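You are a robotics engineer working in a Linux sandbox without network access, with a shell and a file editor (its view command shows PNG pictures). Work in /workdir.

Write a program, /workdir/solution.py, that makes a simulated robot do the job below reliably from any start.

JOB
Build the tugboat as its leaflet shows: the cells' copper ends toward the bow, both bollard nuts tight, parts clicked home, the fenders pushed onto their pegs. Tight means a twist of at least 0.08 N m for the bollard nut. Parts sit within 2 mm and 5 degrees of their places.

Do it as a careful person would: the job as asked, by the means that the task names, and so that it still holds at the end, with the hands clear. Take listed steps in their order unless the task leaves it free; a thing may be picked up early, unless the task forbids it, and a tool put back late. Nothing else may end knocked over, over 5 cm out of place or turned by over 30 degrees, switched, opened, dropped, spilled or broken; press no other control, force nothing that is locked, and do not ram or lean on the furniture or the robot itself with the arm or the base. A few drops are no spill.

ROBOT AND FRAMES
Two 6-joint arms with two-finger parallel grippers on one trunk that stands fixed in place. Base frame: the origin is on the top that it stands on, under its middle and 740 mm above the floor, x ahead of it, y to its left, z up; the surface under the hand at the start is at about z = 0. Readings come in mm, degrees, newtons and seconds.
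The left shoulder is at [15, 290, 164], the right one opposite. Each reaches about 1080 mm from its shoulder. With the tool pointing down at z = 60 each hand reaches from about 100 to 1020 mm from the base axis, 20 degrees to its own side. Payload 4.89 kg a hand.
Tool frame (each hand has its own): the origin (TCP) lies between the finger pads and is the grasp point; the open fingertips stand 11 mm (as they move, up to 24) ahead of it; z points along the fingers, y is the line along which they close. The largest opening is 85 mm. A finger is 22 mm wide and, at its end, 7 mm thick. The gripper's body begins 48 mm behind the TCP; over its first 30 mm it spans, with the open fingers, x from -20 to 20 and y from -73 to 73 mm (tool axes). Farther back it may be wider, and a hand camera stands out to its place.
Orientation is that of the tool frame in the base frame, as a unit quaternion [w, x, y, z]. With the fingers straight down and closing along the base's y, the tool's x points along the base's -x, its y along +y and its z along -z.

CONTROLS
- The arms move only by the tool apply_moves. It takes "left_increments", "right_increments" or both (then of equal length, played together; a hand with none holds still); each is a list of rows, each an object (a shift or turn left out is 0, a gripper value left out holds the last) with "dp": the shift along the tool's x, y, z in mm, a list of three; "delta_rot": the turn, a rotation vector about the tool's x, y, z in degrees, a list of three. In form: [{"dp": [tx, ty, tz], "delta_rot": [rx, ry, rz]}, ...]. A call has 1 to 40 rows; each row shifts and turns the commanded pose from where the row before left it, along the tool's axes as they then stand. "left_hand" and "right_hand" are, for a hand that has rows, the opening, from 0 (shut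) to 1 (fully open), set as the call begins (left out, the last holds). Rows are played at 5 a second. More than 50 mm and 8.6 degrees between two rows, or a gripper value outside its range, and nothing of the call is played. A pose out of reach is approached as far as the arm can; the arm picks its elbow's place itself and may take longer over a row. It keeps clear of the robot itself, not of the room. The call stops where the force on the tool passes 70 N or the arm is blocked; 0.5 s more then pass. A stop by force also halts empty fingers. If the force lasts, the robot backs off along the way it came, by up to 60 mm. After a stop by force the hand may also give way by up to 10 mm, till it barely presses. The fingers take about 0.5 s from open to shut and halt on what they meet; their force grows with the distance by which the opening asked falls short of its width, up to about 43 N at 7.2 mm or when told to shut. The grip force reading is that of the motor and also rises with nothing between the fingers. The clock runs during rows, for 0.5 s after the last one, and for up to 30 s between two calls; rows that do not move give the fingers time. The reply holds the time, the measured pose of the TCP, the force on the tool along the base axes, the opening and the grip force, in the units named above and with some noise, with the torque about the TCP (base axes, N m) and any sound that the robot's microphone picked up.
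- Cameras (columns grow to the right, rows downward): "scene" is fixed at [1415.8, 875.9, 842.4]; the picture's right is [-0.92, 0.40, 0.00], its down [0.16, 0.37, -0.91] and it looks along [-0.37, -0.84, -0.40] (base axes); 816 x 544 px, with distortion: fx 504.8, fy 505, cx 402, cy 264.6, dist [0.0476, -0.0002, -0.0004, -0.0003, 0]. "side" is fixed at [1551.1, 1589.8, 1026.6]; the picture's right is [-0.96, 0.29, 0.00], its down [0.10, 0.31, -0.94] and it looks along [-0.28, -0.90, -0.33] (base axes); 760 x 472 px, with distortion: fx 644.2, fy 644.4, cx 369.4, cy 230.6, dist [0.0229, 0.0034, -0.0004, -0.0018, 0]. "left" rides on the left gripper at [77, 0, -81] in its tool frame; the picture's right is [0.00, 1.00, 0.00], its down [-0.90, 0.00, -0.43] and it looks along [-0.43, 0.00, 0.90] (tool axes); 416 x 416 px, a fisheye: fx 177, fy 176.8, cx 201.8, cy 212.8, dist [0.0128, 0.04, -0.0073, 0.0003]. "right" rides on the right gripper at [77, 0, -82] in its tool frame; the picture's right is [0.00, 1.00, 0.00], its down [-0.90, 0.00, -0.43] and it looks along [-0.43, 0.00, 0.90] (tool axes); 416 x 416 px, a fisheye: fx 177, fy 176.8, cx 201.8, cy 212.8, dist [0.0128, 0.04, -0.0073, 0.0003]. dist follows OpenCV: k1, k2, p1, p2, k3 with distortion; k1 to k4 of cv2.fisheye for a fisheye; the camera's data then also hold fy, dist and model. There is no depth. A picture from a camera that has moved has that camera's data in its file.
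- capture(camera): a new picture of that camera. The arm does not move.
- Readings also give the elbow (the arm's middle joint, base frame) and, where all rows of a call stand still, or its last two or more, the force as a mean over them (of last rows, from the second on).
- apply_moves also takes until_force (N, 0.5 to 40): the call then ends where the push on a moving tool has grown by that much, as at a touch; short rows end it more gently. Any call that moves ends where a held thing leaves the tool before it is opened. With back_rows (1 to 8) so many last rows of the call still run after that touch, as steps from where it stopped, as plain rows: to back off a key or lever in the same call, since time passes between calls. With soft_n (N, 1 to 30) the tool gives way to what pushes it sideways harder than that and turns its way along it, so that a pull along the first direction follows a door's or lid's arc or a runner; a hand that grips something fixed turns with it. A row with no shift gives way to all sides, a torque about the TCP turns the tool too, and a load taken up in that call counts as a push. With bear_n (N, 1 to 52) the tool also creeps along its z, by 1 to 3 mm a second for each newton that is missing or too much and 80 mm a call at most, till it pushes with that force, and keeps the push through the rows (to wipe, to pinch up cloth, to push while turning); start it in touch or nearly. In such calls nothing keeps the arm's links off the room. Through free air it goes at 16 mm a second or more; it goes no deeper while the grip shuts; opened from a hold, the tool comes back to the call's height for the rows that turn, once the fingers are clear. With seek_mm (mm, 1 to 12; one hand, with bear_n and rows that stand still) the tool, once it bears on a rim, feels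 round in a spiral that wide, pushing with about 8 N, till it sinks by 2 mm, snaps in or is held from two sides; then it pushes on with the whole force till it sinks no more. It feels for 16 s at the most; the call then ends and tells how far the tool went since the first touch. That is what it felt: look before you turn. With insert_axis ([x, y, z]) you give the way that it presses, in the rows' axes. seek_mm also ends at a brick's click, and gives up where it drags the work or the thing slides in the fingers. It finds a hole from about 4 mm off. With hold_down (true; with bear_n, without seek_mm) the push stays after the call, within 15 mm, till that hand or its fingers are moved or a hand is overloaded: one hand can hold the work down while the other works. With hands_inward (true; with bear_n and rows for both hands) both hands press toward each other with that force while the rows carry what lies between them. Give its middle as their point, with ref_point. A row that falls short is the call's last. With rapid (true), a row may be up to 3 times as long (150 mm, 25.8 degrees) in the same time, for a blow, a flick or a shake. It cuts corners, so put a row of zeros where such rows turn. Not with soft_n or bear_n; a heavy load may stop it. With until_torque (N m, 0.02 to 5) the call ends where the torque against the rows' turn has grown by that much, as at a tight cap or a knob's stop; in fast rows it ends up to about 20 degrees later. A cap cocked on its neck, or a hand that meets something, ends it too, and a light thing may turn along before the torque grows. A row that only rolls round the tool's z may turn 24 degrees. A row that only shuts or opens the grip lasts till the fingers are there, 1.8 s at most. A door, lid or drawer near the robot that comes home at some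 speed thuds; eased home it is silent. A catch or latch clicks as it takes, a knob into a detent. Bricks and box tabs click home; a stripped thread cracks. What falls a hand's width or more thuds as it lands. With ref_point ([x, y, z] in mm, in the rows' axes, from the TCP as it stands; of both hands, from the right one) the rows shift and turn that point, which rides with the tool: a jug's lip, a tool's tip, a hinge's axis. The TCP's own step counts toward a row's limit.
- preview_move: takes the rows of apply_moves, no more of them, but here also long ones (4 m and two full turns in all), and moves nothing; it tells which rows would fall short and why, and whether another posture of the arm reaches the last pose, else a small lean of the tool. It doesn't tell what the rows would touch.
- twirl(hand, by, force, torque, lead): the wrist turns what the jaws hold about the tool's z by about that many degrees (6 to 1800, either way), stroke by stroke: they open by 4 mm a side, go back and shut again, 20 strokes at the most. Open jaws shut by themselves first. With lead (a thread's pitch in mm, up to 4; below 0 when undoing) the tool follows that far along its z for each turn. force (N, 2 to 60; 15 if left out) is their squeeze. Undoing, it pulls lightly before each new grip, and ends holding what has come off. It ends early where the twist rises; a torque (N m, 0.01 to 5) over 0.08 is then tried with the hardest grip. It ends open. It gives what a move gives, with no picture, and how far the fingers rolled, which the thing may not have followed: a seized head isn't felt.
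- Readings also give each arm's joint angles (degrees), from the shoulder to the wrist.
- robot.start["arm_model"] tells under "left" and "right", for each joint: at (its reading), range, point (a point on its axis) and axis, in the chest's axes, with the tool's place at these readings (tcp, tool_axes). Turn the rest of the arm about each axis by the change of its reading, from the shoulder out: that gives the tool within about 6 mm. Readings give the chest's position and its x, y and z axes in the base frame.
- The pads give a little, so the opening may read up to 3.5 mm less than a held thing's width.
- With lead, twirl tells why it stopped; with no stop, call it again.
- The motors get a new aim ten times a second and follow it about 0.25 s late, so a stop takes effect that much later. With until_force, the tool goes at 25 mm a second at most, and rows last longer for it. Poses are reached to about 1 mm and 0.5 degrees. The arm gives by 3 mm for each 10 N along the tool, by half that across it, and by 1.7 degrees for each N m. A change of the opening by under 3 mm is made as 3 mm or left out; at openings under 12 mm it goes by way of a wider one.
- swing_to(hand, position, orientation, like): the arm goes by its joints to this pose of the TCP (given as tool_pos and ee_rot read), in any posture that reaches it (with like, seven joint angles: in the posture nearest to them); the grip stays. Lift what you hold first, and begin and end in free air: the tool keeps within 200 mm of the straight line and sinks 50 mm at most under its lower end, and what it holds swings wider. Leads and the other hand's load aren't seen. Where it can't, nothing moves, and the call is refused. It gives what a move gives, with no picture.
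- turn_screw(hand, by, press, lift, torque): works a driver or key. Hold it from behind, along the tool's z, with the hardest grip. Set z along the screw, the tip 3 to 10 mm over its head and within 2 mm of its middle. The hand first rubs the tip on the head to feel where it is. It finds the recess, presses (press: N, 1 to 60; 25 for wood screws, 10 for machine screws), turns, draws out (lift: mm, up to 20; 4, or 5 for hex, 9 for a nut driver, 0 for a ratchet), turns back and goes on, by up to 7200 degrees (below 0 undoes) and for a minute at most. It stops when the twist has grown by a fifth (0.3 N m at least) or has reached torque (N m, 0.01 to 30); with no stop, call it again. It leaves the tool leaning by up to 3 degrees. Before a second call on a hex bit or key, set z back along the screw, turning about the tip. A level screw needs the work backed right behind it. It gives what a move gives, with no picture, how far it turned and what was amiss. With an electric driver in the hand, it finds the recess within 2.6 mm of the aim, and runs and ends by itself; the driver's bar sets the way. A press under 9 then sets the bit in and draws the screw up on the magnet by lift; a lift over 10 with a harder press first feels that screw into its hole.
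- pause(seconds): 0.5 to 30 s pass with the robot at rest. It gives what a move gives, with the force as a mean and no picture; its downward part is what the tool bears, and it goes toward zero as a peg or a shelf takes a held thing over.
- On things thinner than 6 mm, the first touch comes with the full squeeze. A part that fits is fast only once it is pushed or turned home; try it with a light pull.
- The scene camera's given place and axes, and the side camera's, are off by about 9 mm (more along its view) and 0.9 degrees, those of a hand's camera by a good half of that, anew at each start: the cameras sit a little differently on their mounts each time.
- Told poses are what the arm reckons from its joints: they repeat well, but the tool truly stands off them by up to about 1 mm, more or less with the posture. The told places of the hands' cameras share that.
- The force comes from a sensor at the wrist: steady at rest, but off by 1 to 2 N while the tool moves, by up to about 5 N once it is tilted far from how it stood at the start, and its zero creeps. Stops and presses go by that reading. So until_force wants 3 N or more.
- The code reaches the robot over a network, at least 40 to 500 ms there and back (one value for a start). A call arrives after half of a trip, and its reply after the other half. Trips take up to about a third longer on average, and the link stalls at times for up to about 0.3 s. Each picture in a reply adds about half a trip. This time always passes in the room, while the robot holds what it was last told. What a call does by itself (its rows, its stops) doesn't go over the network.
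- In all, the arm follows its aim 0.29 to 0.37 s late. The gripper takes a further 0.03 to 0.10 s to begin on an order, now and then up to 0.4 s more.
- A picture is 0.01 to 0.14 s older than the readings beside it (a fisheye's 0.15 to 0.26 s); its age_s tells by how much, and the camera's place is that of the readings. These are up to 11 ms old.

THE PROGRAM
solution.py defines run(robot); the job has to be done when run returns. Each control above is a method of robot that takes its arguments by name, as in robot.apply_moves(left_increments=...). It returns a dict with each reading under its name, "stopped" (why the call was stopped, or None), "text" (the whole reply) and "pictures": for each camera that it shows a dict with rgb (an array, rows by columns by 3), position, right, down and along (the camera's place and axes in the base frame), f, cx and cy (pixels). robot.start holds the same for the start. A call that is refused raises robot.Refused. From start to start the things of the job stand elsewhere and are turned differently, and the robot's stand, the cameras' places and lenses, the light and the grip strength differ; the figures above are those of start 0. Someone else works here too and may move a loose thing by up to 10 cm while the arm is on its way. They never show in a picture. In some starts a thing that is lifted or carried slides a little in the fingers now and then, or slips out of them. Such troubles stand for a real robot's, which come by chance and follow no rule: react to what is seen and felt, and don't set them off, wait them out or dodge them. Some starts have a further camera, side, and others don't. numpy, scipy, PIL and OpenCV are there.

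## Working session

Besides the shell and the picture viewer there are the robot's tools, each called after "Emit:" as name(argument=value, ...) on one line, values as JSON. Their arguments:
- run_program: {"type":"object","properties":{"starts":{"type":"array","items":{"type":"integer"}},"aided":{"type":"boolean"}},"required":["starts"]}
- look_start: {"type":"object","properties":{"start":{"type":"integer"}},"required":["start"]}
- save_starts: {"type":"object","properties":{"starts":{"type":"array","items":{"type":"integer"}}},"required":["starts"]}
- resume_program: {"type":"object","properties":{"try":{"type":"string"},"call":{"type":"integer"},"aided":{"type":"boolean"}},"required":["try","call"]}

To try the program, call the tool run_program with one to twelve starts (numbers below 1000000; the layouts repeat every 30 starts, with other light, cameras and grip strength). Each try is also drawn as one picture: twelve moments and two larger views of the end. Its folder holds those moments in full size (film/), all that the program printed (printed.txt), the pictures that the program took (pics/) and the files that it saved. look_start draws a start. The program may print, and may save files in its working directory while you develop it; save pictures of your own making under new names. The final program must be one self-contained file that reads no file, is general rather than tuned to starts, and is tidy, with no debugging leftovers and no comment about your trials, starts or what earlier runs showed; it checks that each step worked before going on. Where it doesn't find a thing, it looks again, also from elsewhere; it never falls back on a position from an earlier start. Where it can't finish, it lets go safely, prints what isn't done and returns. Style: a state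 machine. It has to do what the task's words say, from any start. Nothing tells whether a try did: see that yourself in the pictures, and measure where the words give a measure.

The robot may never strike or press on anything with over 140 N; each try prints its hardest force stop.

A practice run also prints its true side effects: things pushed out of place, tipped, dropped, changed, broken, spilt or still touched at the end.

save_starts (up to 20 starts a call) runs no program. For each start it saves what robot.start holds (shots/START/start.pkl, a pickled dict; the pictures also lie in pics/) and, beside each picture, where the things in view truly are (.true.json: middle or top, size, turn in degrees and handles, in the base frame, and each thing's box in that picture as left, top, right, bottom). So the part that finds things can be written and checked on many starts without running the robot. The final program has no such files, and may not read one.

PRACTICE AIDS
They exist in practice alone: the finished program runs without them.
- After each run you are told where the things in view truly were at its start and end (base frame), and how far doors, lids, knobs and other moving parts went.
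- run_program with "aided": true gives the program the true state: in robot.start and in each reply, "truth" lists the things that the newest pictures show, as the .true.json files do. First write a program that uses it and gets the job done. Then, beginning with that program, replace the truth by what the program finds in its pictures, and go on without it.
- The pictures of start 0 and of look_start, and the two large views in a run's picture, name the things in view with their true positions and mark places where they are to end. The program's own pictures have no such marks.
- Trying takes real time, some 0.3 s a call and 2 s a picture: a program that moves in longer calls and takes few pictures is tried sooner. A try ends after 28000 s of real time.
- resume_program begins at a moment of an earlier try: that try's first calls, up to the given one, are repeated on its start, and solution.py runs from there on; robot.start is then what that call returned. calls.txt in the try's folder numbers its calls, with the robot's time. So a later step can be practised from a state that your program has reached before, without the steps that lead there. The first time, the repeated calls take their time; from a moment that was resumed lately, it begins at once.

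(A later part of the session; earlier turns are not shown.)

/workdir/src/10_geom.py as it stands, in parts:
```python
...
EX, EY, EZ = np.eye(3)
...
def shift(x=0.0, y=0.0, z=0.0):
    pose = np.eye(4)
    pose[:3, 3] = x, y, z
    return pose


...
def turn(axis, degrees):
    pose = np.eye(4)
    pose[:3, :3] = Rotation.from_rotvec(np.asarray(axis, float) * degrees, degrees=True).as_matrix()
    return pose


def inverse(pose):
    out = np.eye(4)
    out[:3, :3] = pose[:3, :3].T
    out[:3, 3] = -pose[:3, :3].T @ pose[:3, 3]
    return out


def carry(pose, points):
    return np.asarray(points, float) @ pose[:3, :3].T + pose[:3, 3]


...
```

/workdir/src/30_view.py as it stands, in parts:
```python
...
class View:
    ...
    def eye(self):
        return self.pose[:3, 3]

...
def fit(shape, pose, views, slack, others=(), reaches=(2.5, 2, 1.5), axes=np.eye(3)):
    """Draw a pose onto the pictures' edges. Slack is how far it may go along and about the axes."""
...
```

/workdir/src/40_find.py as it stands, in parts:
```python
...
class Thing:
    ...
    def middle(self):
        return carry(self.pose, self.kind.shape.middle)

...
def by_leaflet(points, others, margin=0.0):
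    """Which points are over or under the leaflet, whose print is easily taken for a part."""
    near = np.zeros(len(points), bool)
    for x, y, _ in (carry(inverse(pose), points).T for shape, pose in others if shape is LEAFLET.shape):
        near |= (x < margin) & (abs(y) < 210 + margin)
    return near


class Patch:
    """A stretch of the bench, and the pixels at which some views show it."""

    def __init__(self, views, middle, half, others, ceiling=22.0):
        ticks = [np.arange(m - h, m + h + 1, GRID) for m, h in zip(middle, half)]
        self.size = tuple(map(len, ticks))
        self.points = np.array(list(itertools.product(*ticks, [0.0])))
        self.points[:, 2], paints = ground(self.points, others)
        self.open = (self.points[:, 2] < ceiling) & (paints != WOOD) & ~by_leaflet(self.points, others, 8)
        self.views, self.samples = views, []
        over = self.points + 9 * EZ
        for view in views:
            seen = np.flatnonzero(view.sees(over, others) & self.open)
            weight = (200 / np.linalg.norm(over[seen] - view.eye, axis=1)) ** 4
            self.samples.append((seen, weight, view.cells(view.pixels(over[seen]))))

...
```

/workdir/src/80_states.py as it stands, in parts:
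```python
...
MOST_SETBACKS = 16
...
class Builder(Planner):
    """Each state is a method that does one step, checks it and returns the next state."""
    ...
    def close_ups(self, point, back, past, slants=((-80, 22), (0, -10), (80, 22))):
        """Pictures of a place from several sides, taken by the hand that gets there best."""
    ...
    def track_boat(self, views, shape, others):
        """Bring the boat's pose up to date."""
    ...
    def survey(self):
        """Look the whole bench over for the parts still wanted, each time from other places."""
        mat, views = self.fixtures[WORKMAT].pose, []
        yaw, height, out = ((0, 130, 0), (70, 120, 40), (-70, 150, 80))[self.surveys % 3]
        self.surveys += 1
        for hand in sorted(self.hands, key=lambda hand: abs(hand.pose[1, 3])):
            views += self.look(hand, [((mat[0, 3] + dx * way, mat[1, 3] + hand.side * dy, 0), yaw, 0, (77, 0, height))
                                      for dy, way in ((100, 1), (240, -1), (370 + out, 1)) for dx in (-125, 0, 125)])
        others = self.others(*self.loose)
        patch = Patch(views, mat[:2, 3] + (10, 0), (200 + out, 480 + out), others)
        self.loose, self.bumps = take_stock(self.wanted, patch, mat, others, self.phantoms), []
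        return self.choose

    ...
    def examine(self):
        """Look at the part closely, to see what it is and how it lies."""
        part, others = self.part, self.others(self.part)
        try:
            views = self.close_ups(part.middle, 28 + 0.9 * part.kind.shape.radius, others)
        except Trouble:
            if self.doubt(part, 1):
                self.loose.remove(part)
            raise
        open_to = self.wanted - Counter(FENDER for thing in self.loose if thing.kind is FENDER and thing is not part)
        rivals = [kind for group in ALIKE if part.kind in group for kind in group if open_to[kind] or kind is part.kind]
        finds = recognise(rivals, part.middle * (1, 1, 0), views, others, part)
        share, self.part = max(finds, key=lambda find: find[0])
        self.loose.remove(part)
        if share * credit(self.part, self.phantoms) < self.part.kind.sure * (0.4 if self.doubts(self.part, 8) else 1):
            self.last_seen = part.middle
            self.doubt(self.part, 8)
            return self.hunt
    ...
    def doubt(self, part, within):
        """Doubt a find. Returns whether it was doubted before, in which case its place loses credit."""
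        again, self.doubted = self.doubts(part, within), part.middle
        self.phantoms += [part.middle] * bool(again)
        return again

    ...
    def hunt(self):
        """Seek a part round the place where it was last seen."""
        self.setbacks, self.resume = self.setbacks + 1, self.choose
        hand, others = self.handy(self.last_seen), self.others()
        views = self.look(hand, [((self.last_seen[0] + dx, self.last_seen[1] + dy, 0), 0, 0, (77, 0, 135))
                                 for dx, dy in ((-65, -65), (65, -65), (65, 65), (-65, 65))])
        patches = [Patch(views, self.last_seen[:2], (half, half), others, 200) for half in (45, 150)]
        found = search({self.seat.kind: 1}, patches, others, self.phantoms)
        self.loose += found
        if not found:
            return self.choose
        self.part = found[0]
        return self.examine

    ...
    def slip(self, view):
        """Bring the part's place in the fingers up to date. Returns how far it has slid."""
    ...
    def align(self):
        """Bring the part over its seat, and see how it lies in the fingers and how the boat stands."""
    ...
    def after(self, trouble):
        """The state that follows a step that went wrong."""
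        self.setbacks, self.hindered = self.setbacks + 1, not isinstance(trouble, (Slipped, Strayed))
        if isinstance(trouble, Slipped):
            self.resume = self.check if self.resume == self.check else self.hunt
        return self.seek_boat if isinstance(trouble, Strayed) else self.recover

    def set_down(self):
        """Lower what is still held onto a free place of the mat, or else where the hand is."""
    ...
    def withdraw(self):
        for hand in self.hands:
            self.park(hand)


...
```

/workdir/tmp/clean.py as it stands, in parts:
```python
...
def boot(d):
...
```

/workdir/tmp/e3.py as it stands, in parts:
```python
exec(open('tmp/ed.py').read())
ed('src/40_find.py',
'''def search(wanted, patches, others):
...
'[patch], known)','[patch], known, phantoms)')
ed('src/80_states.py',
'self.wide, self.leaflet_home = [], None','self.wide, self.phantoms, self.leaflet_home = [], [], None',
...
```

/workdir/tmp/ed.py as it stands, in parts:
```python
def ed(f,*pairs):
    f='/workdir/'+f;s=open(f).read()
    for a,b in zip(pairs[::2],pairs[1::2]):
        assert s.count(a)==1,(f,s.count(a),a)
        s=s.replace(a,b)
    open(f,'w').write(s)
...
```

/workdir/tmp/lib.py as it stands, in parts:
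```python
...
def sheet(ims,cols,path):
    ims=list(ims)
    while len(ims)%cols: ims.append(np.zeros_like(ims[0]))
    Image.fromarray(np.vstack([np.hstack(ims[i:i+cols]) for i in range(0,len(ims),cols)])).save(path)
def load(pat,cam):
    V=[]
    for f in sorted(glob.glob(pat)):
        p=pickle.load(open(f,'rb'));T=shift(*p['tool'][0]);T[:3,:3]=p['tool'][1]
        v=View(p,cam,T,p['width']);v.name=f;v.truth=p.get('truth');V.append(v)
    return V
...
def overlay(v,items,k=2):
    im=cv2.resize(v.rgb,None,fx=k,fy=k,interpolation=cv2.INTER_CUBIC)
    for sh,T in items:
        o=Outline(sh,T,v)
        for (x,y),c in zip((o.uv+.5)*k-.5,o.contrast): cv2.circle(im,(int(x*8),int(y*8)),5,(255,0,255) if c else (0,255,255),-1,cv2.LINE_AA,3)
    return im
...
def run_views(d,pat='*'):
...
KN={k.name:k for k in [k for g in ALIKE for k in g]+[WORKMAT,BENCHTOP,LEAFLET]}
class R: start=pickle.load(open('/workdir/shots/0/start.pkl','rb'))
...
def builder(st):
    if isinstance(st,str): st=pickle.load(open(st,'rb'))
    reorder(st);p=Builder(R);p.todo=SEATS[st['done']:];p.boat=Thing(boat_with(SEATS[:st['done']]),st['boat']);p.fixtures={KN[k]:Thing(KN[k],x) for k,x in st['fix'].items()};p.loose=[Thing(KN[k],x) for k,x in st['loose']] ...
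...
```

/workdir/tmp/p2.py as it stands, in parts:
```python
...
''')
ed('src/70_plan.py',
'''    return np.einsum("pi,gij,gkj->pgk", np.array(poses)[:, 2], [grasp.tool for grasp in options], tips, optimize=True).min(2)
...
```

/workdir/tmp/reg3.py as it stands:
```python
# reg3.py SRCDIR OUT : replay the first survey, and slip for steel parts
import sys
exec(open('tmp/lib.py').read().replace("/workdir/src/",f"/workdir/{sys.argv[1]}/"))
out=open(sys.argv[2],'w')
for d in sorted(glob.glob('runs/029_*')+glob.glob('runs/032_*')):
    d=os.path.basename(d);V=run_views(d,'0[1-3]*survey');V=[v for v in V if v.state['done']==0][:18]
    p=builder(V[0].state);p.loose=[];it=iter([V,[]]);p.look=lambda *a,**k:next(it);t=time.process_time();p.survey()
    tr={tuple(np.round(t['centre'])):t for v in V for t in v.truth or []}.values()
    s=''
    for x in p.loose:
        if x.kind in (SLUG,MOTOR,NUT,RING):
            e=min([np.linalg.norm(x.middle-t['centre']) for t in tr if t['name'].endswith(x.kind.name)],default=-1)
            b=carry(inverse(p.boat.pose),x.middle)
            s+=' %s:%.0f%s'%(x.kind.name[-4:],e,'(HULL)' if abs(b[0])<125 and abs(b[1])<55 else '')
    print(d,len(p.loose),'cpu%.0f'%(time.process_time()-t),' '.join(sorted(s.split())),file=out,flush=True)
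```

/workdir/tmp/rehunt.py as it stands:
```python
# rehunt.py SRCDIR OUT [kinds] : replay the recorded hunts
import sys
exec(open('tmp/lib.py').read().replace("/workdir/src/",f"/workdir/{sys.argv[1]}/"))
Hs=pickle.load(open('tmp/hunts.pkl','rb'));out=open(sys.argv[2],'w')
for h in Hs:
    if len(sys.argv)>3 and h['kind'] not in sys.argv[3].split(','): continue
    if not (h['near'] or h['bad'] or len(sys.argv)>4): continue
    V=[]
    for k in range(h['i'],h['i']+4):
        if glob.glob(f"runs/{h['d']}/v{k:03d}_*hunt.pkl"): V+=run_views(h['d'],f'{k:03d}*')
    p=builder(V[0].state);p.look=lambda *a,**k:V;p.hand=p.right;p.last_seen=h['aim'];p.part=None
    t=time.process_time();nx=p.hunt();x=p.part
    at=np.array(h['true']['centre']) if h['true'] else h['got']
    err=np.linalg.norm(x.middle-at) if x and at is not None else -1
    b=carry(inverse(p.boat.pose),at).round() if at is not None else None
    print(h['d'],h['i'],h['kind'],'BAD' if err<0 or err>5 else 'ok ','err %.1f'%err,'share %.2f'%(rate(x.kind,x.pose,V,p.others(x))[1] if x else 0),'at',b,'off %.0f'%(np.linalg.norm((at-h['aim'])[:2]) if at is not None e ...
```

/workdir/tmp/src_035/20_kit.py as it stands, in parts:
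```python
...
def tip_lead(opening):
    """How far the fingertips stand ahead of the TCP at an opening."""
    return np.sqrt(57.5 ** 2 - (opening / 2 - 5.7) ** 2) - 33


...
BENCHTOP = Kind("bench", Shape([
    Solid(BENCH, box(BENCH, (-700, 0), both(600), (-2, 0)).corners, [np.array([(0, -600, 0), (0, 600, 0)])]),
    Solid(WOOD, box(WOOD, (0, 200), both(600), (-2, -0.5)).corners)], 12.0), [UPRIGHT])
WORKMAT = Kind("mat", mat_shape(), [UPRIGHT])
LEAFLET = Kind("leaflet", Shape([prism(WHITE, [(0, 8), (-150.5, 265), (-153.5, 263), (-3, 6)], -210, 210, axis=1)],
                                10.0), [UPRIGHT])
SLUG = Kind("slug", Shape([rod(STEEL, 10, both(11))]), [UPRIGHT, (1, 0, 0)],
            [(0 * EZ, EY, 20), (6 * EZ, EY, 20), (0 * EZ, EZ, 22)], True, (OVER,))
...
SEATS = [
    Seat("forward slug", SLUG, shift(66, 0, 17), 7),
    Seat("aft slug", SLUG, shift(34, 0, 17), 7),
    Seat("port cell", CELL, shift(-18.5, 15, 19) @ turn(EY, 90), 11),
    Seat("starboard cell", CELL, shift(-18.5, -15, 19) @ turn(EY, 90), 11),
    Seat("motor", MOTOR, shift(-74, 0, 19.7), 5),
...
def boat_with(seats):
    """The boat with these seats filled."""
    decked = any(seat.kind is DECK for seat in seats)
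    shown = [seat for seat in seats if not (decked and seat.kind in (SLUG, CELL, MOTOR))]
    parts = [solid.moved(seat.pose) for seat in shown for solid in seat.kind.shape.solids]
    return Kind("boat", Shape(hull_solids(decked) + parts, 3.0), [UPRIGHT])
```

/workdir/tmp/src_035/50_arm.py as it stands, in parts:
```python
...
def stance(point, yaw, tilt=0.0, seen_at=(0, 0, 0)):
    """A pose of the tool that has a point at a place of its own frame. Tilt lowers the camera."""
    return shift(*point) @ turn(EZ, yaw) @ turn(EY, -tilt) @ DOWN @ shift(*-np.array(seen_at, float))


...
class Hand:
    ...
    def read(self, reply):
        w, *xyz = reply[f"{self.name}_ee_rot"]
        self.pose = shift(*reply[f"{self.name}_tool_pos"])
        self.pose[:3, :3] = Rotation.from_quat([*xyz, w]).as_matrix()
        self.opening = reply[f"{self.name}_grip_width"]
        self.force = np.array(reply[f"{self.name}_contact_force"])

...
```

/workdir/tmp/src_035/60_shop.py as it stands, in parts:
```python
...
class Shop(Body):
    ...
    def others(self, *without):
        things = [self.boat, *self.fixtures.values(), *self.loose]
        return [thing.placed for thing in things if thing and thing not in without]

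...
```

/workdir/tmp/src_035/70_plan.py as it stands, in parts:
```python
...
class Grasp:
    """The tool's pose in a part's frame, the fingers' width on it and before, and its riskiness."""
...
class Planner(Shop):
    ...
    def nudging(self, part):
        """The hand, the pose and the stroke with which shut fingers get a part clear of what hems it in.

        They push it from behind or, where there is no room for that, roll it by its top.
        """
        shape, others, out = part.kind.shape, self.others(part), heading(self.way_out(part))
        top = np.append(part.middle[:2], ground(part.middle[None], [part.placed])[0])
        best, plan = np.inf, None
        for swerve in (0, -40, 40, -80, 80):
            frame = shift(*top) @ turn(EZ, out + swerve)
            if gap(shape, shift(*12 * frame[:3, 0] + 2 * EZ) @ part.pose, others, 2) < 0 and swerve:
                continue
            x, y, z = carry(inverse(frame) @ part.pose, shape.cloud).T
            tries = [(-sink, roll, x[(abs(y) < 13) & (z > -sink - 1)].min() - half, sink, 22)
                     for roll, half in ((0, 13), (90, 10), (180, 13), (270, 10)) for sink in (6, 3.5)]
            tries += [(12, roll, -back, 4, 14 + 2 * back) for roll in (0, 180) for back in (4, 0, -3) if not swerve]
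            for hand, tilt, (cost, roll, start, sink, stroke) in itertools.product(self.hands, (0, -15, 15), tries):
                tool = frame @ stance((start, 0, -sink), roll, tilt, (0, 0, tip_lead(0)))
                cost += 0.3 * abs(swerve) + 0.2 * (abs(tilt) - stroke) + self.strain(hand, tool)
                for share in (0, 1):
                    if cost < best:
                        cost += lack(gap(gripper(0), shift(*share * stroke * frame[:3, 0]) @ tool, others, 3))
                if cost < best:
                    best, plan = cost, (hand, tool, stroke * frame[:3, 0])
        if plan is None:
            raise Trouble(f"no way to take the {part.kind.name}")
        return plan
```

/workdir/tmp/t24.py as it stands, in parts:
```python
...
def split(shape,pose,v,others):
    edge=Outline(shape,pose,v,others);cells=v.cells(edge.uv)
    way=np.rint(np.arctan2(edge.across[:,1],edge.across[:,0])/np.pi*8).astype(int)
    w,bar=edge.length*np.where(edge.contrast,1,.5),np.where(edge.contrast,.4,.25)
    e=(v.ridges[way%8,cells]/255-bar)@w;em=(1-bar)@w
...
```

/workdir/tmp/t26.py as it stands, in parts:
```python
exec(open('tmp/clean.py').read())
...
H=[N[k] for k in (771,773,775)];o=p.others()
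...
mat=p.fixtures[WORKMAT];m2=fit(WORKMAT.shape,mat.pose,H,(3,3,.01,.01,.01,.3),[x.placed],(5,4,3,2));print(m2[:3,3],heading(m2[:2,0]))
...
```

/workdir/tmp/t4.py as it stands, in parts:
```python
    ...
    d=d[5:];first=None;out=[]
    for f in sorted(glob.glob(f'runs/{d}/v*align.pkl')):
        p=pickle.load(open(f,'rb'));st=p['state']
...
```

View /workdir/tmp/a.png

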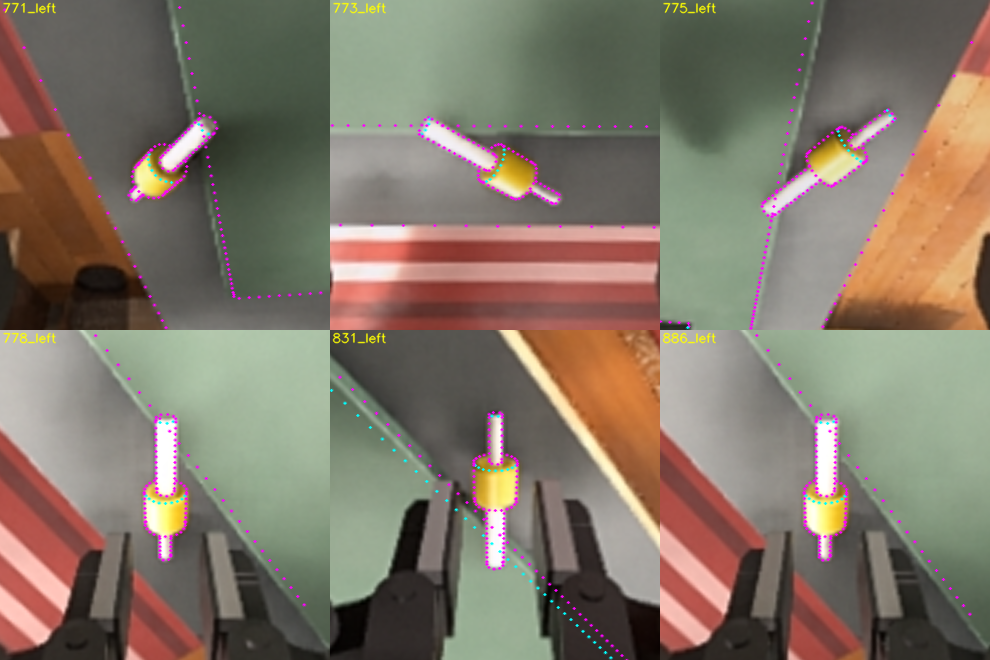

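```bash
cd /workdir && export OMP_NUM_THREADS=1 OPENBLAS_NUM_THREADS=1 && cat > tmp/t27.py <<'E'
exec(open('tmp/lib.py').read())
for d in sys.argv[1:]:
    L=open(f'runs/{d}/trace.txt').read().split('\n');run=None;R_=[];t0=time.process_time()
    for line in L:
        m=re.match(r'  examine>pick v(\d+) cpu\d+ ([a-z ]+) \[([^\]]*)\]',line)
        if not m: continue
        i=int(m[1]);V=[]
        for k in range(i,i+3):
            if glob.glob(f'runs/{d}/v{k:03d}_*examine.pkl'): V+=run_views(d,f'{k:03d}*')
        if len(V)<2: continue
        p=builder(V[0].state);mat=p.fixtures[WORKMAT];first=mat.pose;run=first if run is None else run
        run=fit(WORKMAT.shape,run,V,(2,2,.01,.01,.01,.2),p.others(mat),(4,3,2))
        at=np.array(m[3].split(),float);loc=carry(inverse(first),at);R_.append((carry(run,loc)-at)[:2])
    print(d,'cpu%.0f'%(time.process_time()-t0),' '.join('%.1f,%.1f'%tuple(r) for r in R_),flush=True)
E
timeout 560 python tmp/t27.py 032_start172 032_start159 029_start152 029_start167 029_start160; paste -d'\n' tmp/s_old.txt tmp/s_new.txt; cat tmp/o?.log
```

```text
032_start172 cpu7 -0.1,0.6 0.0,1.2 0.5,2.0 0.6,2.3 0.4,2.2 0.7,2.1 0.6,2.0 0.4,2.0 1.1,1.0 1.6,1.5 0.8,0.3 1.8,0.1 2.3,0.9 2.5,0.5 1.5,0.8 2.2,1.1 1.8,1.3 2.1,1.4 2.1,0.8 2.2,1.1 2.3,0.7 3.6,1.8 3.1,2.7 2.4,2.3 2.7,2.5
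032_start159 cpu7 0.6,1.2 0.8,0.7 1.0,1.0 0.9,1.7 1.2,1.2 1.7,1.7 1.3,2.4 0.8,2.2 1.7,1.3 1.5,1.7 1.4,1.1 2.4,0.8 2.0,1.0 1.7,0.4 2.0,0.3 2.4,0.2 1.9,1.0 2.1,0.6 2.3,1.2 1.9,0.5 2.9,-0.5 2.5,0.1 2.5,1.5 2.5,1.7 2.9,2.1 2.4,1.7
029_start152 cpu6 0.5,1.7 0.0,2.0 0.6,3.2 0.9,2.7 0.7,3.1 0.3,2.8 0.4,3.0 1.3,1.9 1.5,2.1 2.2,2.8 2.2,1.8 2.5,0.6 2.5,2.4 2.4,2.6 1.8,1.8 1.4,1.9 2.3,1.8 2.5,1.9 2.2,2.2 2.0,2.8 2.3,2.6 2.3,2.9
029_start167 cpu6 0.9,0.4 0.9,0.3 1.0,0.7 1.3,0.2 1.3,0.9 1.2,1.0 0.9,0.6 0.6,0.9 1.2,1.2 1.4,0.6 1.5,1.1 1.5,0.4 1.6,0.3 1.5,1.0 1.3,0.1 1.4,0.9 1.6,0.4 1.6,-0.1 1.9,0.1 3.5,1.2 3.1,0.9 2.2,0.5 2.4,0.6
029_start160 cpu7 0.4,1.1 0.7,1.4 1.5,1.9 1.1,1.7 1.4,2.0 0.5,1.4 1.1,1.2 0.9,1.6 1.4,1.8 1.7,1.4 1.6,1.7 1.6,0.9 1.5,2.1 1.7,2.2 1.5,2.0 0.9,1.2 1.6,1.0 1.4,2.1 1.9,1.9 2.0,2.0 2.5,2.1 2.2,1.9 1.9,2.4 2.3,2.7
029_start152 19 cpu76 nut:1 nut:2 otor:1 ring:-1 slug:1 slug:2
029_start152 19 cpu118 nut:1 nut:2 otor:1 ring:-1 slug:1 slug:2
```

```bash
cd /workdir && export OMP_NUM_THREADS=1 OPENBLAS_NUM_THREADS=1 && pkill -f "reg3.py src"; cat > tmp/e4.py <<'E'
exec(open('tmp/ed.py').read())
ed('src/40_find.py',
'''    """A stretch of the bench, and the pixels at which some views show it."""

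    def __init__(self, views, middle, half, others, ceiling=22.0):''','''    """A stretch of the bench, with or without the boat on it, and the pixels at which some views show it."""

    def __init__(self, views, middle, half, others, aboard=False):''',
'''        self.open = (self.points[:, 2] < ceiling) & (paints != WOOD) & ~by_leaflet(self.points, others, 8)
''','''        bench = (self.points[:, 2] < 22) & (paints != BLUE) & (paints != BLACK)
        self.open = (bench | aboard) & (paints != WOOD) & ~by_leaflet(self.points, others, 8)
''')
ed('src/80_states.py',
'(200 + out, 480 + out), others)','(200 + out, 480 + out), others, aboard=self.last_seen is not None)',
'(half, half), others, 200)','(half, half), others, aboard=True)',
'''        part, others = self.part, self.others(self.part)
        try:
            views = self.close_ups(part.middle, 28 + 0.9 * part.kind.shape.radius, others)
        except Trouble:
            if self.doubt(part, 1):
                self.loose.remove(part)
            raise
''','''        part, mat = self.part, self.fixtures[WORKMAT]
        try:
            views = self.close_ups(part.middle, 28 + 0.9 * part.kind.shape.radius, self.others(part))
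        except Trouble:
            if self.doubt(part, 1):
                self.loose.remove(part)
            raise
        mat.pose = fit(WORKMAT.shape, mat.pose, views, (2, 2, 1e-4, 1e-4, 1e-4, 0.2), self.others(mat), (4, 3, 2))
        others = self.others(part)
''',
'''        """Look at the part closely, to see what it is and how it lies."""''','''        """Look at the part closely, to see what it is, how it lies and just where the mat is there."""''')
ed('src/70_plan.py',
'''        They push it from behind or, where there is no room for that, roll it by its top.
''','''        They push it from behind or, where there is no room for that, roll it by its top, short of the bench's edge.
''',
'''        best, plan = np.inf, None
        for swerve in (0, -40, 40, -80, 80):
            frame = shift(*top) @ turn(EZ, out + swerve)
''','''        best, plan = np.inf, None
        for swerve in (0, -40, 40, -80, 80):
            frame = shift(*top) @ turn(EZ, out + swerve)
            outward, _, _, beyond = (inverse(self.fixtures[BENCHTOP].pose) @ frame)[0]
            longest = max((-beyond - 18) / max(outward, 0.01), 10)
''',
'''                tool = frame @ stance((start, 0, -sink), roll, tilt, (0, 0, tip_lead(0)))
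''','''                tool, stroke = frame @ stance((start, 0, -sink), roll, tilt, (0, 0, tip_lead(0))), min(stroke, longest)
''')
E
python tmp/e4.py; timeout 100 python tmp/t26.py | tail -2; (timeout 2500 python tmp/reg3.py src tmp/s_new.txt > tmp/o2.log 2>&1 &) ; cat dev/hook.py; cat mk.sh; sed -n 168,178p runs/035_start186/calls.txt; grep -c . runs/035_start186/calls.txt
```

```text
left 14 20 [698.74 113.31  25.92] [-0.49 -0.66 -0.57] [-0.8  0.6 -0. ] low 3.074592258430137 2.991740985017408 gap 1.4625595734973231
[0.8 0.6 0. ] [13.5  10.24  0.  ]

import pickle, time, inspect, os, sys
np.set_printoptions(suppress=True, precision=1, linewidth=200)
_n = [0]; _calls = [0]; _B = [None]; _state = ['']; _truth = {}
KN = {k.name: k for k in [k for g in ALIKE for k in g] + [WORKMAT, BENCHTOP, LEAFLET]}
_tr = open('trace.txt', 'w', buffering=1)
_tally = Counter()
def log(*a): print(*a, file=_tr)
Builder.done = property(lambda self: SEATS.index(self.todo[0]) if self.todo else len(SEATS))
def _dump(self):
    return dict(boat=self.boat and self.boat.pose, fix={k.name: t.pose for k, t in self.fixtures.items()}, loose=[(t.kind.name, t.pose) for t in self.loose], done=self.done, order=[s.name for s in SEATS], fitted=self.fitted,
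                cams={h.name: (h.camera.mount, h.camera.cast) for h in self.hands}, surveys=self.surveys, home=self.leaflet_home)
def _s(self, hand):
    r = self.robot.capture(camera=hand.name); p = r["pictures"][hand.name]; _calls[0] += 1
    q = dict(p); q['tool'] = (hand.pose[:3, 3], hand.pose[:3, :3]); q['width'] = hand.opening; q['truth'] = r.get('truth')
    if q['truth']: _truth['now'] = q['truth']
    q['state'] = dict(_dump(self), mount=hand.camera.mount, cast=hand.camera.cast, load=hand.load and (hand.load.kind.name, hand.load.pose))
    pickle.dump(q, open(f'v{_n[0]:03d}_{hand.name[0]}_{_state[0]}.pkl', 'wb')); _n[0] += 1
    v = View(p, hand.camera, hand.pose, hand.opening); v.truth = q['truth']; return v
Body.snap = _s
_note = Body.note
def _nt(self, r):
    _calls[0] += 1
    x = [k + ' ' + str(v) for k, v in r.items() if 'leant' in k]
    if x: log('   LEANT', x, r['clock'], r['left_tool_pos'], r['right_tool_pos']); _tally['LEANT'] += 1
    self.clock = r['clock']
    try: return _note(self, r)
    finally:
        fs = [f for f in inspect.stack(0)[1:5] if f.function in ('feel', 'bear', 'twirl', 'ease')]
        extra = {k: v for k, v in r.items() if not k.startswith(('left', 'right', 'chest', 'text', 'clock', 'stopped', 'pictures', 'truth', 'hardest', 'stops so'))}
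        if fs or r['stopped'] or extra:
            f = fs[-1] if fs else None; h = f.frame.f_locals['hand'] if f else self.hand or self.left
            what = (f.function + str(f.frame.f_locals.get('force', '')) + ('seek' if 'seek_mm' in f.frame.f_locals.get('options', {}) else '')) if f else 'go'
            e = ''
            if _state[0] in ('insert', 'start_nut', 'tighten') and h is self.hand and h.grasp: e = f'err {(h.pose - self.seated_tool())[:3, 3] @ self.boat.pose[:3, :3]}'
            else: e = f'at {h.pose[:3, 3]}'
            log(f"    {what} {h.name[0]} {e} F{h.force} w{h.opening}", (r['stopped'] or '')[:150].replace('the force on the tool changed by as much as was asked; the commanded pose now lies on the row', 'TOUCH|').split('|')[0].replace('stopped in row', 'row'), extra or '')
Body.note = _nt
_still = Body.still
def _st(self, hand, rows=1, opening=None, **o):
    try: return _still(self, hand, rows, opening, **o)
    finally:
        if opening is not None and _state[0] == 'pick': log(f'    grip {opening} -> w{hand.opening} at {hand.pose[:3, 3]} F{hand.force}')
Body.still = _st
def _true(kind, at):
    c = [t for t in _truth.get('now', []) if t['name'].endswith(kind.name)]
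    return min(c, key=lambda t: np.linalg.norm(t['centre'] - at)) if c else None
import fcntl, ctypes, gc
_libc = ctypes.CDLL(None)
class _Slot:
    def __init__(self, name): self.name, self.f = name, None
    def __enter__(self): _held[:] = [self]
    def take(self):
        while self.f is None:
            for k in range(4):
                f = open(f'/workdir/dev/lock{k}', 'a')
                try: fcntl.flock(f, fcntl.LOCK_EX | fcntl.LOCK_NB); self.f = f; return
                except OSError: f.close()
            select.select([], [], [], 0.5)
    def __exit__(self, *a):
        gc.collect(); _libc.malloc_trim(0)
        if self.f: self.f.close()
import select
_held = []
_pi = Patch.__init__
def _p(self, *a, **k):
    if _held: _held[0].take()
    _pi(self, *a, **k)
Patch.__init__ = _p
def _wrap(name, f):
    def g(self):
        _state[0] = name; t0 = time.process_time(); v0 = _n[0]; done = self.done
        if name == 'choose': pickle.dump(dict(_dump(self), model=self.model), open(f'c{_calls[0]:04d}_{self.done}.st', 'wb'))
        try:
            with _Slot(name): nxt = f(self)
        except Exception as e:
            log(f'  {name} TROUBLE {e!r} t{getattr(self, "clock", 0):.0f} v{v0}'); _tally[f'{done}{name}'] += 1; raise
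        info = ''
        if name == 'tick_off': return nxt
        if name == 'choose':
            if self.done < len(SEATS): log(f'== {self.done} {self.seat.name} call {_calls[0]} t{getattr(self, "clock", 0):.0f}')
            return nxt
        if name in ('examine', 'hunt') and self.part:
            t = _true(self.part.kind, self.part.middle)
            info = f'{self.part.kind.name} {self.part.middle} up {self.part.pose[2, :3].round(2).tolist()}' + (f" dtrue {t['centre'] - self.part.middle} tilt {t['tilt']}" if t else '')
        if name in ('pick', 'align') and self.hand.load:
            h = self.hand; m = h.load.middle; t = _true(h.load.kind, carry(h.pose, m))
            info = f'{h.name[0]} tilt {angle(h.pose[:3, 2], -EZ):.0f} yaw {heading(-h.pose[:2, 0]):.0f} load {m} ry {spin(h.load.pose).round(0)}'
            if name == 'align': info = info.split(' ry')[0] + ' slip %.2f/%.2f %s %s' % self.report + f' boat {self.boat.pose[:2, 3]} {heading(self.boat.pose[:2, 0]):.1f}' + (f" dtrue {(t['centre'] - carry(h.pose, m)) @ h.pose[:3, :3]}" if t else '')
        if name in ('make_room', 'put_leaflet_back', 'calibrate'): L = self.fixtures[LEAFLET].pose; info = f'leaflet {L[:2, 3]} {spin(L)[2]:.1f}'
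        if name == 'check':
            s = SEATS[done]; t = _true(s.kind, (self.boat.pose @ s.pose)[:3, 3]); o, a, r = self.report
            info = f'off {o[0]} {r[0]:.2f} free {o[1]} ang {a:.0f} {r[1]:.2f} boat {self.boat.pose[:2, 3]} {heading(self.boat.pose[:2, 0]):.1f}' + (f" true {carry(inverse(self.boat.pose), t['centre']) - carry(s.pose, s.kind.shape.middle)}" if t else '')
        if name not in ('route', 'judge'): log(f'  {name}>{nxt and nxt.__name__} v{v0} cpu{time.process_time() - t0:.0f} {info}')
        return nxt
    g.__name__ = name
    return g
for _k, _f in list(vars(Builder).items()):
    if inspect.isfunction(_f) and list(inspect.signature(_f).parameters) == ['self'] and _k not in ('shortfall', 'note_fixtures', 'slide_needed'): setattr(Builder, _k, _wrap(_k, _f))
_fast = Builder.is_fast
def _if(self, hand):
    r = _fast(self, hand); log('    is_fast', r, 'stays %.2f comes %.2f' % self.report); return r
Builder.is_fast = _if
_init = Builder.__init__
def _i(self, robot):
    st = None
    if os.path.exists('/workdir/dev/resume.txt') and robot.start['clock'] > 5:
        f = open('/workdir/dev/resume.txt').read().strip(); st = pickle.load(open(f, 'rb')); robot.start['arm_model'] = st['model']
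        _calls[0] = int(os.path.basename(f)[1:5])
    _init(self, robot); self.model = robot.start['arm_model']
    if st:
        self.todo, self.surveys = SEATS[st['done']:], st['surveys']; self.boat = Thing(boat_with(SEATS[:self.done]), st['boat'])
        self.fixtures = {KN[k]: Thing(KN[k], x) for k, x in st['fix'].items()}; self.loose = [Thing(KN[k], x) for k, x in st['loose']]
        for h in self.hands: h.camera.mount, h.camera.cast = st['cams'][h.name]
        self.leaflet_home = st.get('home')
        self.wake = self.resume = self.choose
Builder.__init__ = _i
_run = run
def run(robot):
    _run(robot); import resource; print('troubles', dict(_tally), 'MB', resource.getrusage(resource.RUSAGE_SELF).ru_maxrss // 1024)
#!/bin/bash
cd /workdir
if [ $# = 0 ]; then cat src/*.py | grep -v '  # DEV$' > solution.py; else cat src/*.py "$@" > solution.py; fi
python -m pyflakes solution.py 2>/dev/null; python -c "import ast;ast.parse(open('solution.py').read())"
168 367.7 s apply_moves
169 368.1 s capture
170 370.1 s apply_moves
171 370.5 s capture
172 374.1 s apply_moves
173 377.6 s apply_moves
174 378.0 s capture
175 380.0 s apply_moves
176 380.4 s capture
177 382.4 s apply_moves
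178 382.8 s capture
250
```

```bash
cd /workdir && export OMP_NUM_THREADS=1 OPENBLAS_NUM_THREADS=1 && sed -n 150,168p runs/035_start186/calls.txt | tr '\n' ';'; cat > tmp/t28.py <<'E'
exec(open('tmp/clean.py').read())
p,V=boot('035_start186');print([(v.name,v.eye.round().astype(int).tolist()) for v in V if 90<int(v.name.split('_')[0])<180]);print(len(V))
S=V[18:36];print([v.name for v in S])
it=iter([S,[]]);p.look=lambda *a,**k:next(it);p.survey()
print([(t.kind.name,t.middle.round().tolist()) for t in p.loose])
p.todo=SEATS[1:];p.boat.kind=boat_with(SEATS[:1]);N={v.name[:3]:v for v in V};H=[N[k] for k in('176','178','180','182')]
p.track_boat(H,p.boat.kind.shape,p.others(p.boat))
sheet([overlay(v,[p.fixtures[LEAFLET].placed],1) for v in H],4,'tmp/a.png')
st=dict(boat=p.boat.pose,fix={k.name:t.pose for k,t in p.fixtures.items()},loose=[(t.kind.name,t.pose) for t in p.loose if t.kind is not SLUG],done=1,surveys=1,home=None,cams={h.name:(h.camera.mount,h.camera.cast) for h in p.hands},model=R.start['arm_model'])
pickle.dump(st,open('tmp/c0167_1.st','wb'))
E
timeout 560 python tmp/t28.py; cat tmp/s_old.txt tmp/s_new.txt tmp/o2.log; sed -n 1,58p src/50_arm.py
```

```text
150 335.9 s apply_moves;151 336.3 s capture;152 338.4 s apply_moves;153 338.7 s capture;154 350.1 s apply_moves;155 350.5 s capture;156 352.6 s apply_moves;157 353.0 s capture;158 355.1 s apply_moves;159 355.6 s capture;160 357.9 s apply_moves;161 358.2 s capture;162 360.3 s apply_moves;163 360.6 s capture;164 362.7 s apply_moves;165 363.0 s capture;166 365.3 s apply_moves;167 365.6 s capture;168 367.7 s apply_moves;[('092_left', [396, 257, 214]), ('094_left', [521, 258, 213]), ('097_left', [645, 258, 214]), ('101_right', [566, -377, 100]), ('103_right', [547, -266, 150]), ('106_right', [577, -154, 104]),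 ('110_right', [612, -340, 144]), ('121_right', [472, -121, 190]), ('123_right', [471, -120, 145]), ('139_right', [431, -123, 155]), ('142_right', [427, 35, 154]), ('151_right', [432, -123, 154]), ('154_right', [430, 35, 155]), ('158_right', [495, -145, 104]), ('160_right', [465, -256, 181]), ('162_right', [483, -367, 100]), ('166_right', [476, -322, 144]), ('176_right', [394, -141, 213]), ('178_right', [524, -141, 214])]
95
['056_right', '058_right', '060_right', '063_right', '065_right', '067_right', '070_right', '072_right', '074_right', '078_left', '080_left', '083_left', '085_left', '087_left', '090_left', '092_left', '094_left', '097_left']
[('fender', [411.0, -366.0, 25.0]), ('fender', [411.0, -306.0, 25.0]), ('fender', [459.0, -366.0, 25.0]), ('fender', [459.0, -306.0, 25.0]), ('deck', [610.0, -112.0, 26.0]), ('cabin', [351.0, 171.0, 27.0]), ('roof', [489.0, 136.0, 18.0]), ('smokestack', [505.0, 49.0, 22.0]), ('wheelhouse', [452.0, 206.0, 26.0]), ('cell', [600.0, -319.0, 16.0]), ('cell', [592.0, -440.0, 6.0]), ('winch', [684.0, 64.0, 14.0]), ('mast', [613.0, 167.0, 16.0]), ('stack ring', [626.0, 208.0, 14.0]), ('nut', [575.0, 202.0, 17.0]), ('slug', [598.0, -264.0, 20.0]), ('slug', [516.0, -255.0, 20.0]), ('nut', [495.0, 257.0, 8.0]), ('motor', [693.0, -283.0, 10.0])]
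029_start152 19 cpu76 nut:1 nut:2 otor:1 ring:-1 slug:1 slug:2
029_start153 19 cpu86 nut:1 nut:1 otor:1 ring:-1 slug:2 slug:2
029_start154 19 cpu25 nut:1 nut:2 otor:2 ring:-1 slug:1 slug:1
029_start158 19 cpu34 nut:1 nut:2 otor:0 ring:-1 slug:1 slug:1
029_start160 19 cpu100 nut:1 nut:1 otor:1 ring:-1 slug:1 slug:1
029_start152 19 cpu128 nut:1 nut:2 otor:1 ring:-1 slug:1 slug:2

# ---------------------------------------------------------------------------------------------
# The arms
# ---------------------------------------------------------------------------------------------

UPPER_ARM, FOREARM, WRIST_LINK, WRIST_BACK, SIDESTEP = 425.0, 392.0, 100.0, 242.0, 134.0
GIVE = 0.27
DOWN = turn(EY, 180)
HAND_BALLS = np.array([(0, 0, -190, 42), (0, 0, -150, 42), (0, 0, -110, 45), (75, 0, -102, 28),
                       (-40, 0, -100, 27), (0, 40, -75, 36), (0, -40, -75, 36), (0, 0, -10, 40)], float)


class Trouble(Exception):
    """A step did not go as it should."""


class Slipped(Trouble):
    """A hand has lost what it held."""


class Strayed(Trouble):
    """The boat is not where it was."""


def stance(point, yaw, tilt=0.0, seen_at=(0, 0, 0)):
    """A pose of the tool that has a point at a place of its own frame. Tilt lowers the camera."""
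    return shift(*point) @ turn(EZ, yaw) @ turn(EY, -tilt) @ DOWN @ shift(*-np.array(seen_at, float))


def way_in(tool):
    """The steepest way down that keeps to the plane of the pads."""
    return unit(tool[2, 1] * tool[:3, 1] - EZ)


def gap(shape, pose, others, limit):
    """How far a placed shape is from other (shape, pose) pairs, if that is under the limit."""
    least, corners = limit, carry(pose, shape.corners)
    low, high = corners.min(0) - limit, corners.max(0) + limit
    for other, place in others:
        theirs = carry(place, other.corners)
        if (theirs.min(0) < high).all() and (theirs.max(0) > low).all():
            points = carry(inverse(pose) @ place, other.cloud)
            near = ((points > shape.corners.min(0) - limit) & (points < shape.corners.max(0) + limit)).all(1)
            least = min(least, shape.distance(points[near]).min(initial=limit))
            near = ((corners > theirs.min(0) - limit) & (corners < theirs.max(0) + limit)).all(1)
            least = min(least, other.distance(carry(inverse(place), corners[near])).min(initial=limit))
    return least


class Hand:
    """One arm with its gripper and camera, and its latest readings."""

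    def __init__(self, name, side, start):
        self.name, self.side, self.camera = name, side, Camera()
        self.base = np.add(start["arm_model"][name]["point"][0], start["chest position"])
        self.load = self.grasp = None
        self.read(start)
```

View /workdir/tmp/a.png

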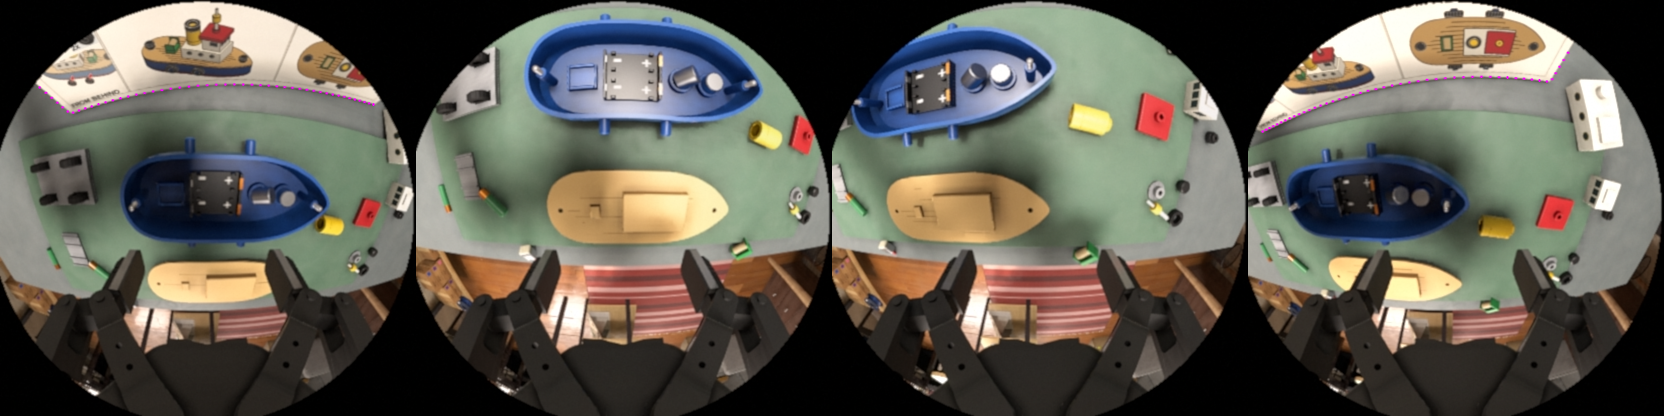

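```bash
cd /workdir && sed -n 140,150p runs/035_start186/calls.txt | tr '\n' ';'; pkill -f "reg3.py tmp/src_035"; cp tmp/c0167_1.st tmp/c0146_1.st; echo /workdir/tmp/c0146_1.st > dev/resume.txt; cat > dev/e12.py <<'E'

def run(robot):
    b = Builder(robot); b.last_seen = np.array([460., -75, 40]); b.hand = b.right; state = b.hunt
    while state and b.setbacks <= MOST_SETBACKS and b.done < 2:
        try: state = state()
        except (Trouble, robot.Refused) as t: print('setback', state.__name__, t); state = b.after(t)
    b.set_down(); b.withdraw(); print('done', b.done, 'setbacks', b.setbacks)
E
./mk.sh dev/hook.py dev/e12.py
```

```text
140 316.4 s apply_moves;141 318.1 s apply_moves;142 320.2 s apply_moves;143 321.9 s apply_moves;144 324.8 s apply_moves;145 327.3 s apply_moves;146 331.0 s apply_moves;147 331.3 s capture;148 333.4 s apply_moves;149 333.9 s capture;150 335.9 s apply_moves;
```

Emit:
resume_program(try="035_start186", call=146, aided=true)

```text
start 186: the program ran to its end; ended at 520 s after 74 calls; force stops 0; side effects: none; picture: runs/037_start186/film.png
truly, at the start (base frame, mm): ballast slug middle [515.0, -255.0, 20.0], turned -6.0 degrees; ballast slug middle [597.0, -264.0, 20.0], turned -133.0 degrees; tugboat deck middle [610.0, -110.0, 26.0], turned 90.0 degrees; tire fender middle [459.0, -366.0, 27.0], turned 90.0 degrees; tire fender middle [459.0, -306.0, 27.0], turned 90.0 degrees; tire fender middle [411.0, -366.0, 27.0], turned 90.0 degrees; tire fender middle [411.0, -306.0, 27.0], turned 90.0 degrees; boat motor middle [693.0, -282.0, 10.0], turned -167.0 degrees; green cell middle [599.0, -319.0, 16.0], turned -138.0 degrees; green cell middle [592.0, -439.0, 7.0], turned -1.0 degrees; bollard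 nut middle [495.0, 257.0, 9.0], turned 61.0 degrees; bollard nut middle [574.0, 202.0, 18.0], turned 8.0 degrees; tugboat cabin middle [350.0, 171.0, 27.0], turned 15.0 degrees; tow winch middle [684.0, 64.0, 14.0], turned -47.0 degrees; wheelhouse middle [452.0, 206.0, 26.0], turned -96.0 degrees; smokestack middle [505.0, 49.0, 22.0], turned -9.0 degrees
truly, at the end (base frame, mm): ballast slug middle [461.0, -74.0, 26.0], turned -94.0 degrees; ballast slug middle [462.0, -42.0, 26.0], turned -136.0 degrees; tugboat deck middle [610.0, -110.0, 26.0], turned 90.0 degrees; tire fender middle [459.0, -366.0, 27.0], turned 90.0 degrees; tire fender middle [459.0, -306.0, 27.0], turned 90.0 degrees; tire fender middle [411.0, -366.0, 27.0], turned 90.0 degrees; tire fender middle [411.0, -306.0, 27.0], turned 90.0 degrees; boat motor middle [693.0, -282.0, 10.0], turned -168.0 degrees; green cell middle [599.0, -319.0, 16.0], turned -138.0 degrees; green cell middle [592.0, -439.0, 7.0], turned -1.0 degrees; bollard nut middle [495.0, 257.0, 9.0], turned 61.0 degrees; bollard nut middle [574.0, 202.0, 18.0], turned 8.0 degrees; tugboat cabin middle [351.0, 171.0, 27.0], turned 15.0 degrees; tow winch middle [685.0, 64.0, 14.0], turned -47.0 degrees; wheelhouse middle [452.0, 206.0, 26.0], turned -96.0 degrees; smokestack middle [505.0, 49.0, 22.0], turned -9.0 degrees
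done 2 setbacks 0
```

```bash
cd /workdir && rm dev/resume.txt; cp tmp/solution_035.py solution.py; cut -c1-200 runs/037_start186/trace.txt; cat tmp/s_new.txt
```

```text
  hunt>examine v0 cpu3 slug [459.2 -71.2  30. ] up [0.13, -0.68, 0.72] dtrue [-0.2  0.2  0. ] tilt 50
  examine>pick v4 cpu10 slug [458.6 -72.4  29.5] up [-0.85, 0.17, 0.5] dtrue [0.4 1.4 0.5] tilt 50
    feel6 r at [456.5 -63.8  52.5] F[0.4 0.6 0.3] w32.0  
    grip 0 -> w20.0 at [456.8 -63.6  52.8] F[1.6 1.3 1.4]
    is_fast False stays 0.86 comes 0.32
  pick>route v7 cpu20 r tilt 22 yaw -78 load [ 0.3  0.  25. ] ry [170.   0.  58.]
    feel3.5 r at [427.9  38.5  39. ] F[-0.3  2.8  1.8] w20.0  
  lay_down>examine v9 cpu0 
  examine>pick v9 cpu3 slug [419.6  53.3  20. ] up [-0.0, 0.0, 1.0] dtrue [-0.6 -0.3  0. ] tilt 0
    feel6 r at [419.5  53.3  43.7] F[0.1 1.2 0.3] w32.4  
    grip 0 -> w19.6 at [419.4  53.3  43.7] F[-0.3  1.3  0.8]
  pick>route v12 cpu1 r tilt 0 yaw 76 load [ 0.3  0.  23.7] ry [  -0. -180.   -0.]
  align>insert v13 cpu2 r tilt 0 yaw -81 load [ 0.3  0.  23.7] slip 0.18/0.28 [-0.5 -0.   2.4] [ 0.  -2.3 -0. ] boat [ 459.7 -108.6] 89.6 dtrue [0.4 0.3 1.7]
    feel4.0 r err [-0.3 -0.1  1.1] F[-0.2  1.   1.4] w19.6 row 4 (right hand): TOUCH 
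    bear5 r err [-0.3 -0.2  1.1] F[-1.2  0.2  5.8] w19.6  
    bear50.0 r err [ 0.2 -1.1 -1.7] F[-8.2 -3.1 47.3] w19.6  
    ease r err [ 0.3 -1.3 -1.6] F[-1.2  0.8 17.2] w19.6  
    ease r err [ 0.  -0.7 -1.5] F[0.9 1.7 5. ] w19.6  
  insert>check v15 cpu0 
  check>judge v15 cpu2 off [-0.1  0.  -1. ] 0.65 free [-0.6  0.5 -0.3] ang 1 0.66 boat [ 460.7 -108.2] 89.6 true [-0.8  0.9 -0.2]
    feel4.0 r at [461.1 -74.4  61.3] F[-0.2  0.9  0.7] w0.0 row 5 (right hand): TOUCH 
    bear50.0 r at [461.9 -74.2  60.7] F[-10.2  -2.3  49.5] w0.0  
  press>check v17 cpu0 
  check>judge v17 cpu2 off [-0.  -0.  -0.7] 0.67 free [-0.3  0.2 -0.6] ang 1 0.66 boat [ 461.5 -107.9] 89.4 true [-0.1  0.9 -0.2]
  set_down>None v19 cpu0 
  withdraw>None v19 cpu0 
029_start152 19 cpu128 nut:1 nut:2 otor:1 ring:-1 slug:1 slug:2
029_start153 19 cpu172 nut:1 nut:1 otor:1 ring:-1 slug:2 slug:2
029_start154 19 cpu27 nut:1 nut:2 otor:2 ring:-1 slug:1 slug:1
029_start158 19 cpu34 nut:1 nut:2 otor:0 ring:-1 slug:1 slug:1
029_start160 19 cpu161 nut:1 nut:1 otor:1 ring:-1 slug:1 slug:1
029_start161 19 cpu147 nut:1 nut:2 otor:1 ring:-1 slug:0 slug:1
```

```bash
cd /workdir && export OMP_NUM_THREADS=1 OPENBLAS_NUM_THREADS=1 && pkill -f reg3.py; cat > tmp/reg4.py <<'E'
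import sys
exec(open('tmp/lib.py').read().replace("/workdir/src/",f"/workdir/{sys.argv[1]}/"))
G={}
for d in sorted(glob.glob('runs/029_*')+glob.glob('runs/032_*')):
    d=os.path.basename(d)
    for f in sorted(glob.glob(f'runs/{d}/v*align.pkl'))[:14]:
        st=pickle.load(open(f,'rb'))['state']
        if st['load'][0] not in('slug','motor'): continue
        v,=run_views(d,os.path.basename(f)[1:4]+'*');p=builder(v.state);h=p.hand=p.right
        h.grasp=Grasp(np.eye(4),20,32);h.load=Thing(KN[st['load'][0]],st['load'][1]);p.slip(v)
        G.setdefault(st['load'][0],[]).append((round(p.report[0],2),d[9:],v.name[:4]))
for k,g in G.items(): print(sys.argv[1],k,len(g),'median',np.median([x[0] for x in g]),[(float(a),b,c) for a,b,c in sorted(g)[-6:]])
E
(timeout 500 python tmp/reg4.py tmp/src_035 &); timeout 500 python tmp/reg4.py src; sleep 5; timeout 300 python tmp/reg2.py src tmp/c_new.txt; echo; awk '{k=$3" "$4; n[k]++; if($5=="None")z[k]++} END{for(k in n)print k,n[k],"None:",z[k]+0}' tmp/c_new.txt
```

```text
src slug 96 median 0.1 [(0.26, '153', 'v050'), (0.26, '173', 'v045'), (0.29, '153', 'v041'), (0.33, '153', 'v051'), (0.34, '159', 'v101'), (0.39, '177', 'v050')]
src motor 48 median 0.09 [(0.16, '168', 'v077'), (0.16, '176', 'v076'), (0.17, '169', 'v092'), (0.18, '179', 'v076'), (0.21, '162', 'v090'), (0.22, '164', 'v080')]
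tmp/src_035 slug 96 median 0.09 [(0.26, '153', 'v051'), (0.26, '154', 'v040'), (0.29, '153', 'v041'), (0.3, '159', 'v101'), (0.32, '173', 'v045'), (0.41, '177', 'v050')]
tmp/src_035 motor 48 median 0.07500000000000001 [(0.18, '169', 'v093'), (0.18, '179', 'v076'), (0.19, '169', 'v092'), (0.2, '162', 'v090'), (0.21, '164', 'v081'), (0.22, '164', 'v080')]

motor full 29 None: 0
slug full 89 None: 0
motor empty 22 None: 22
slug empty 45 None: 45
```

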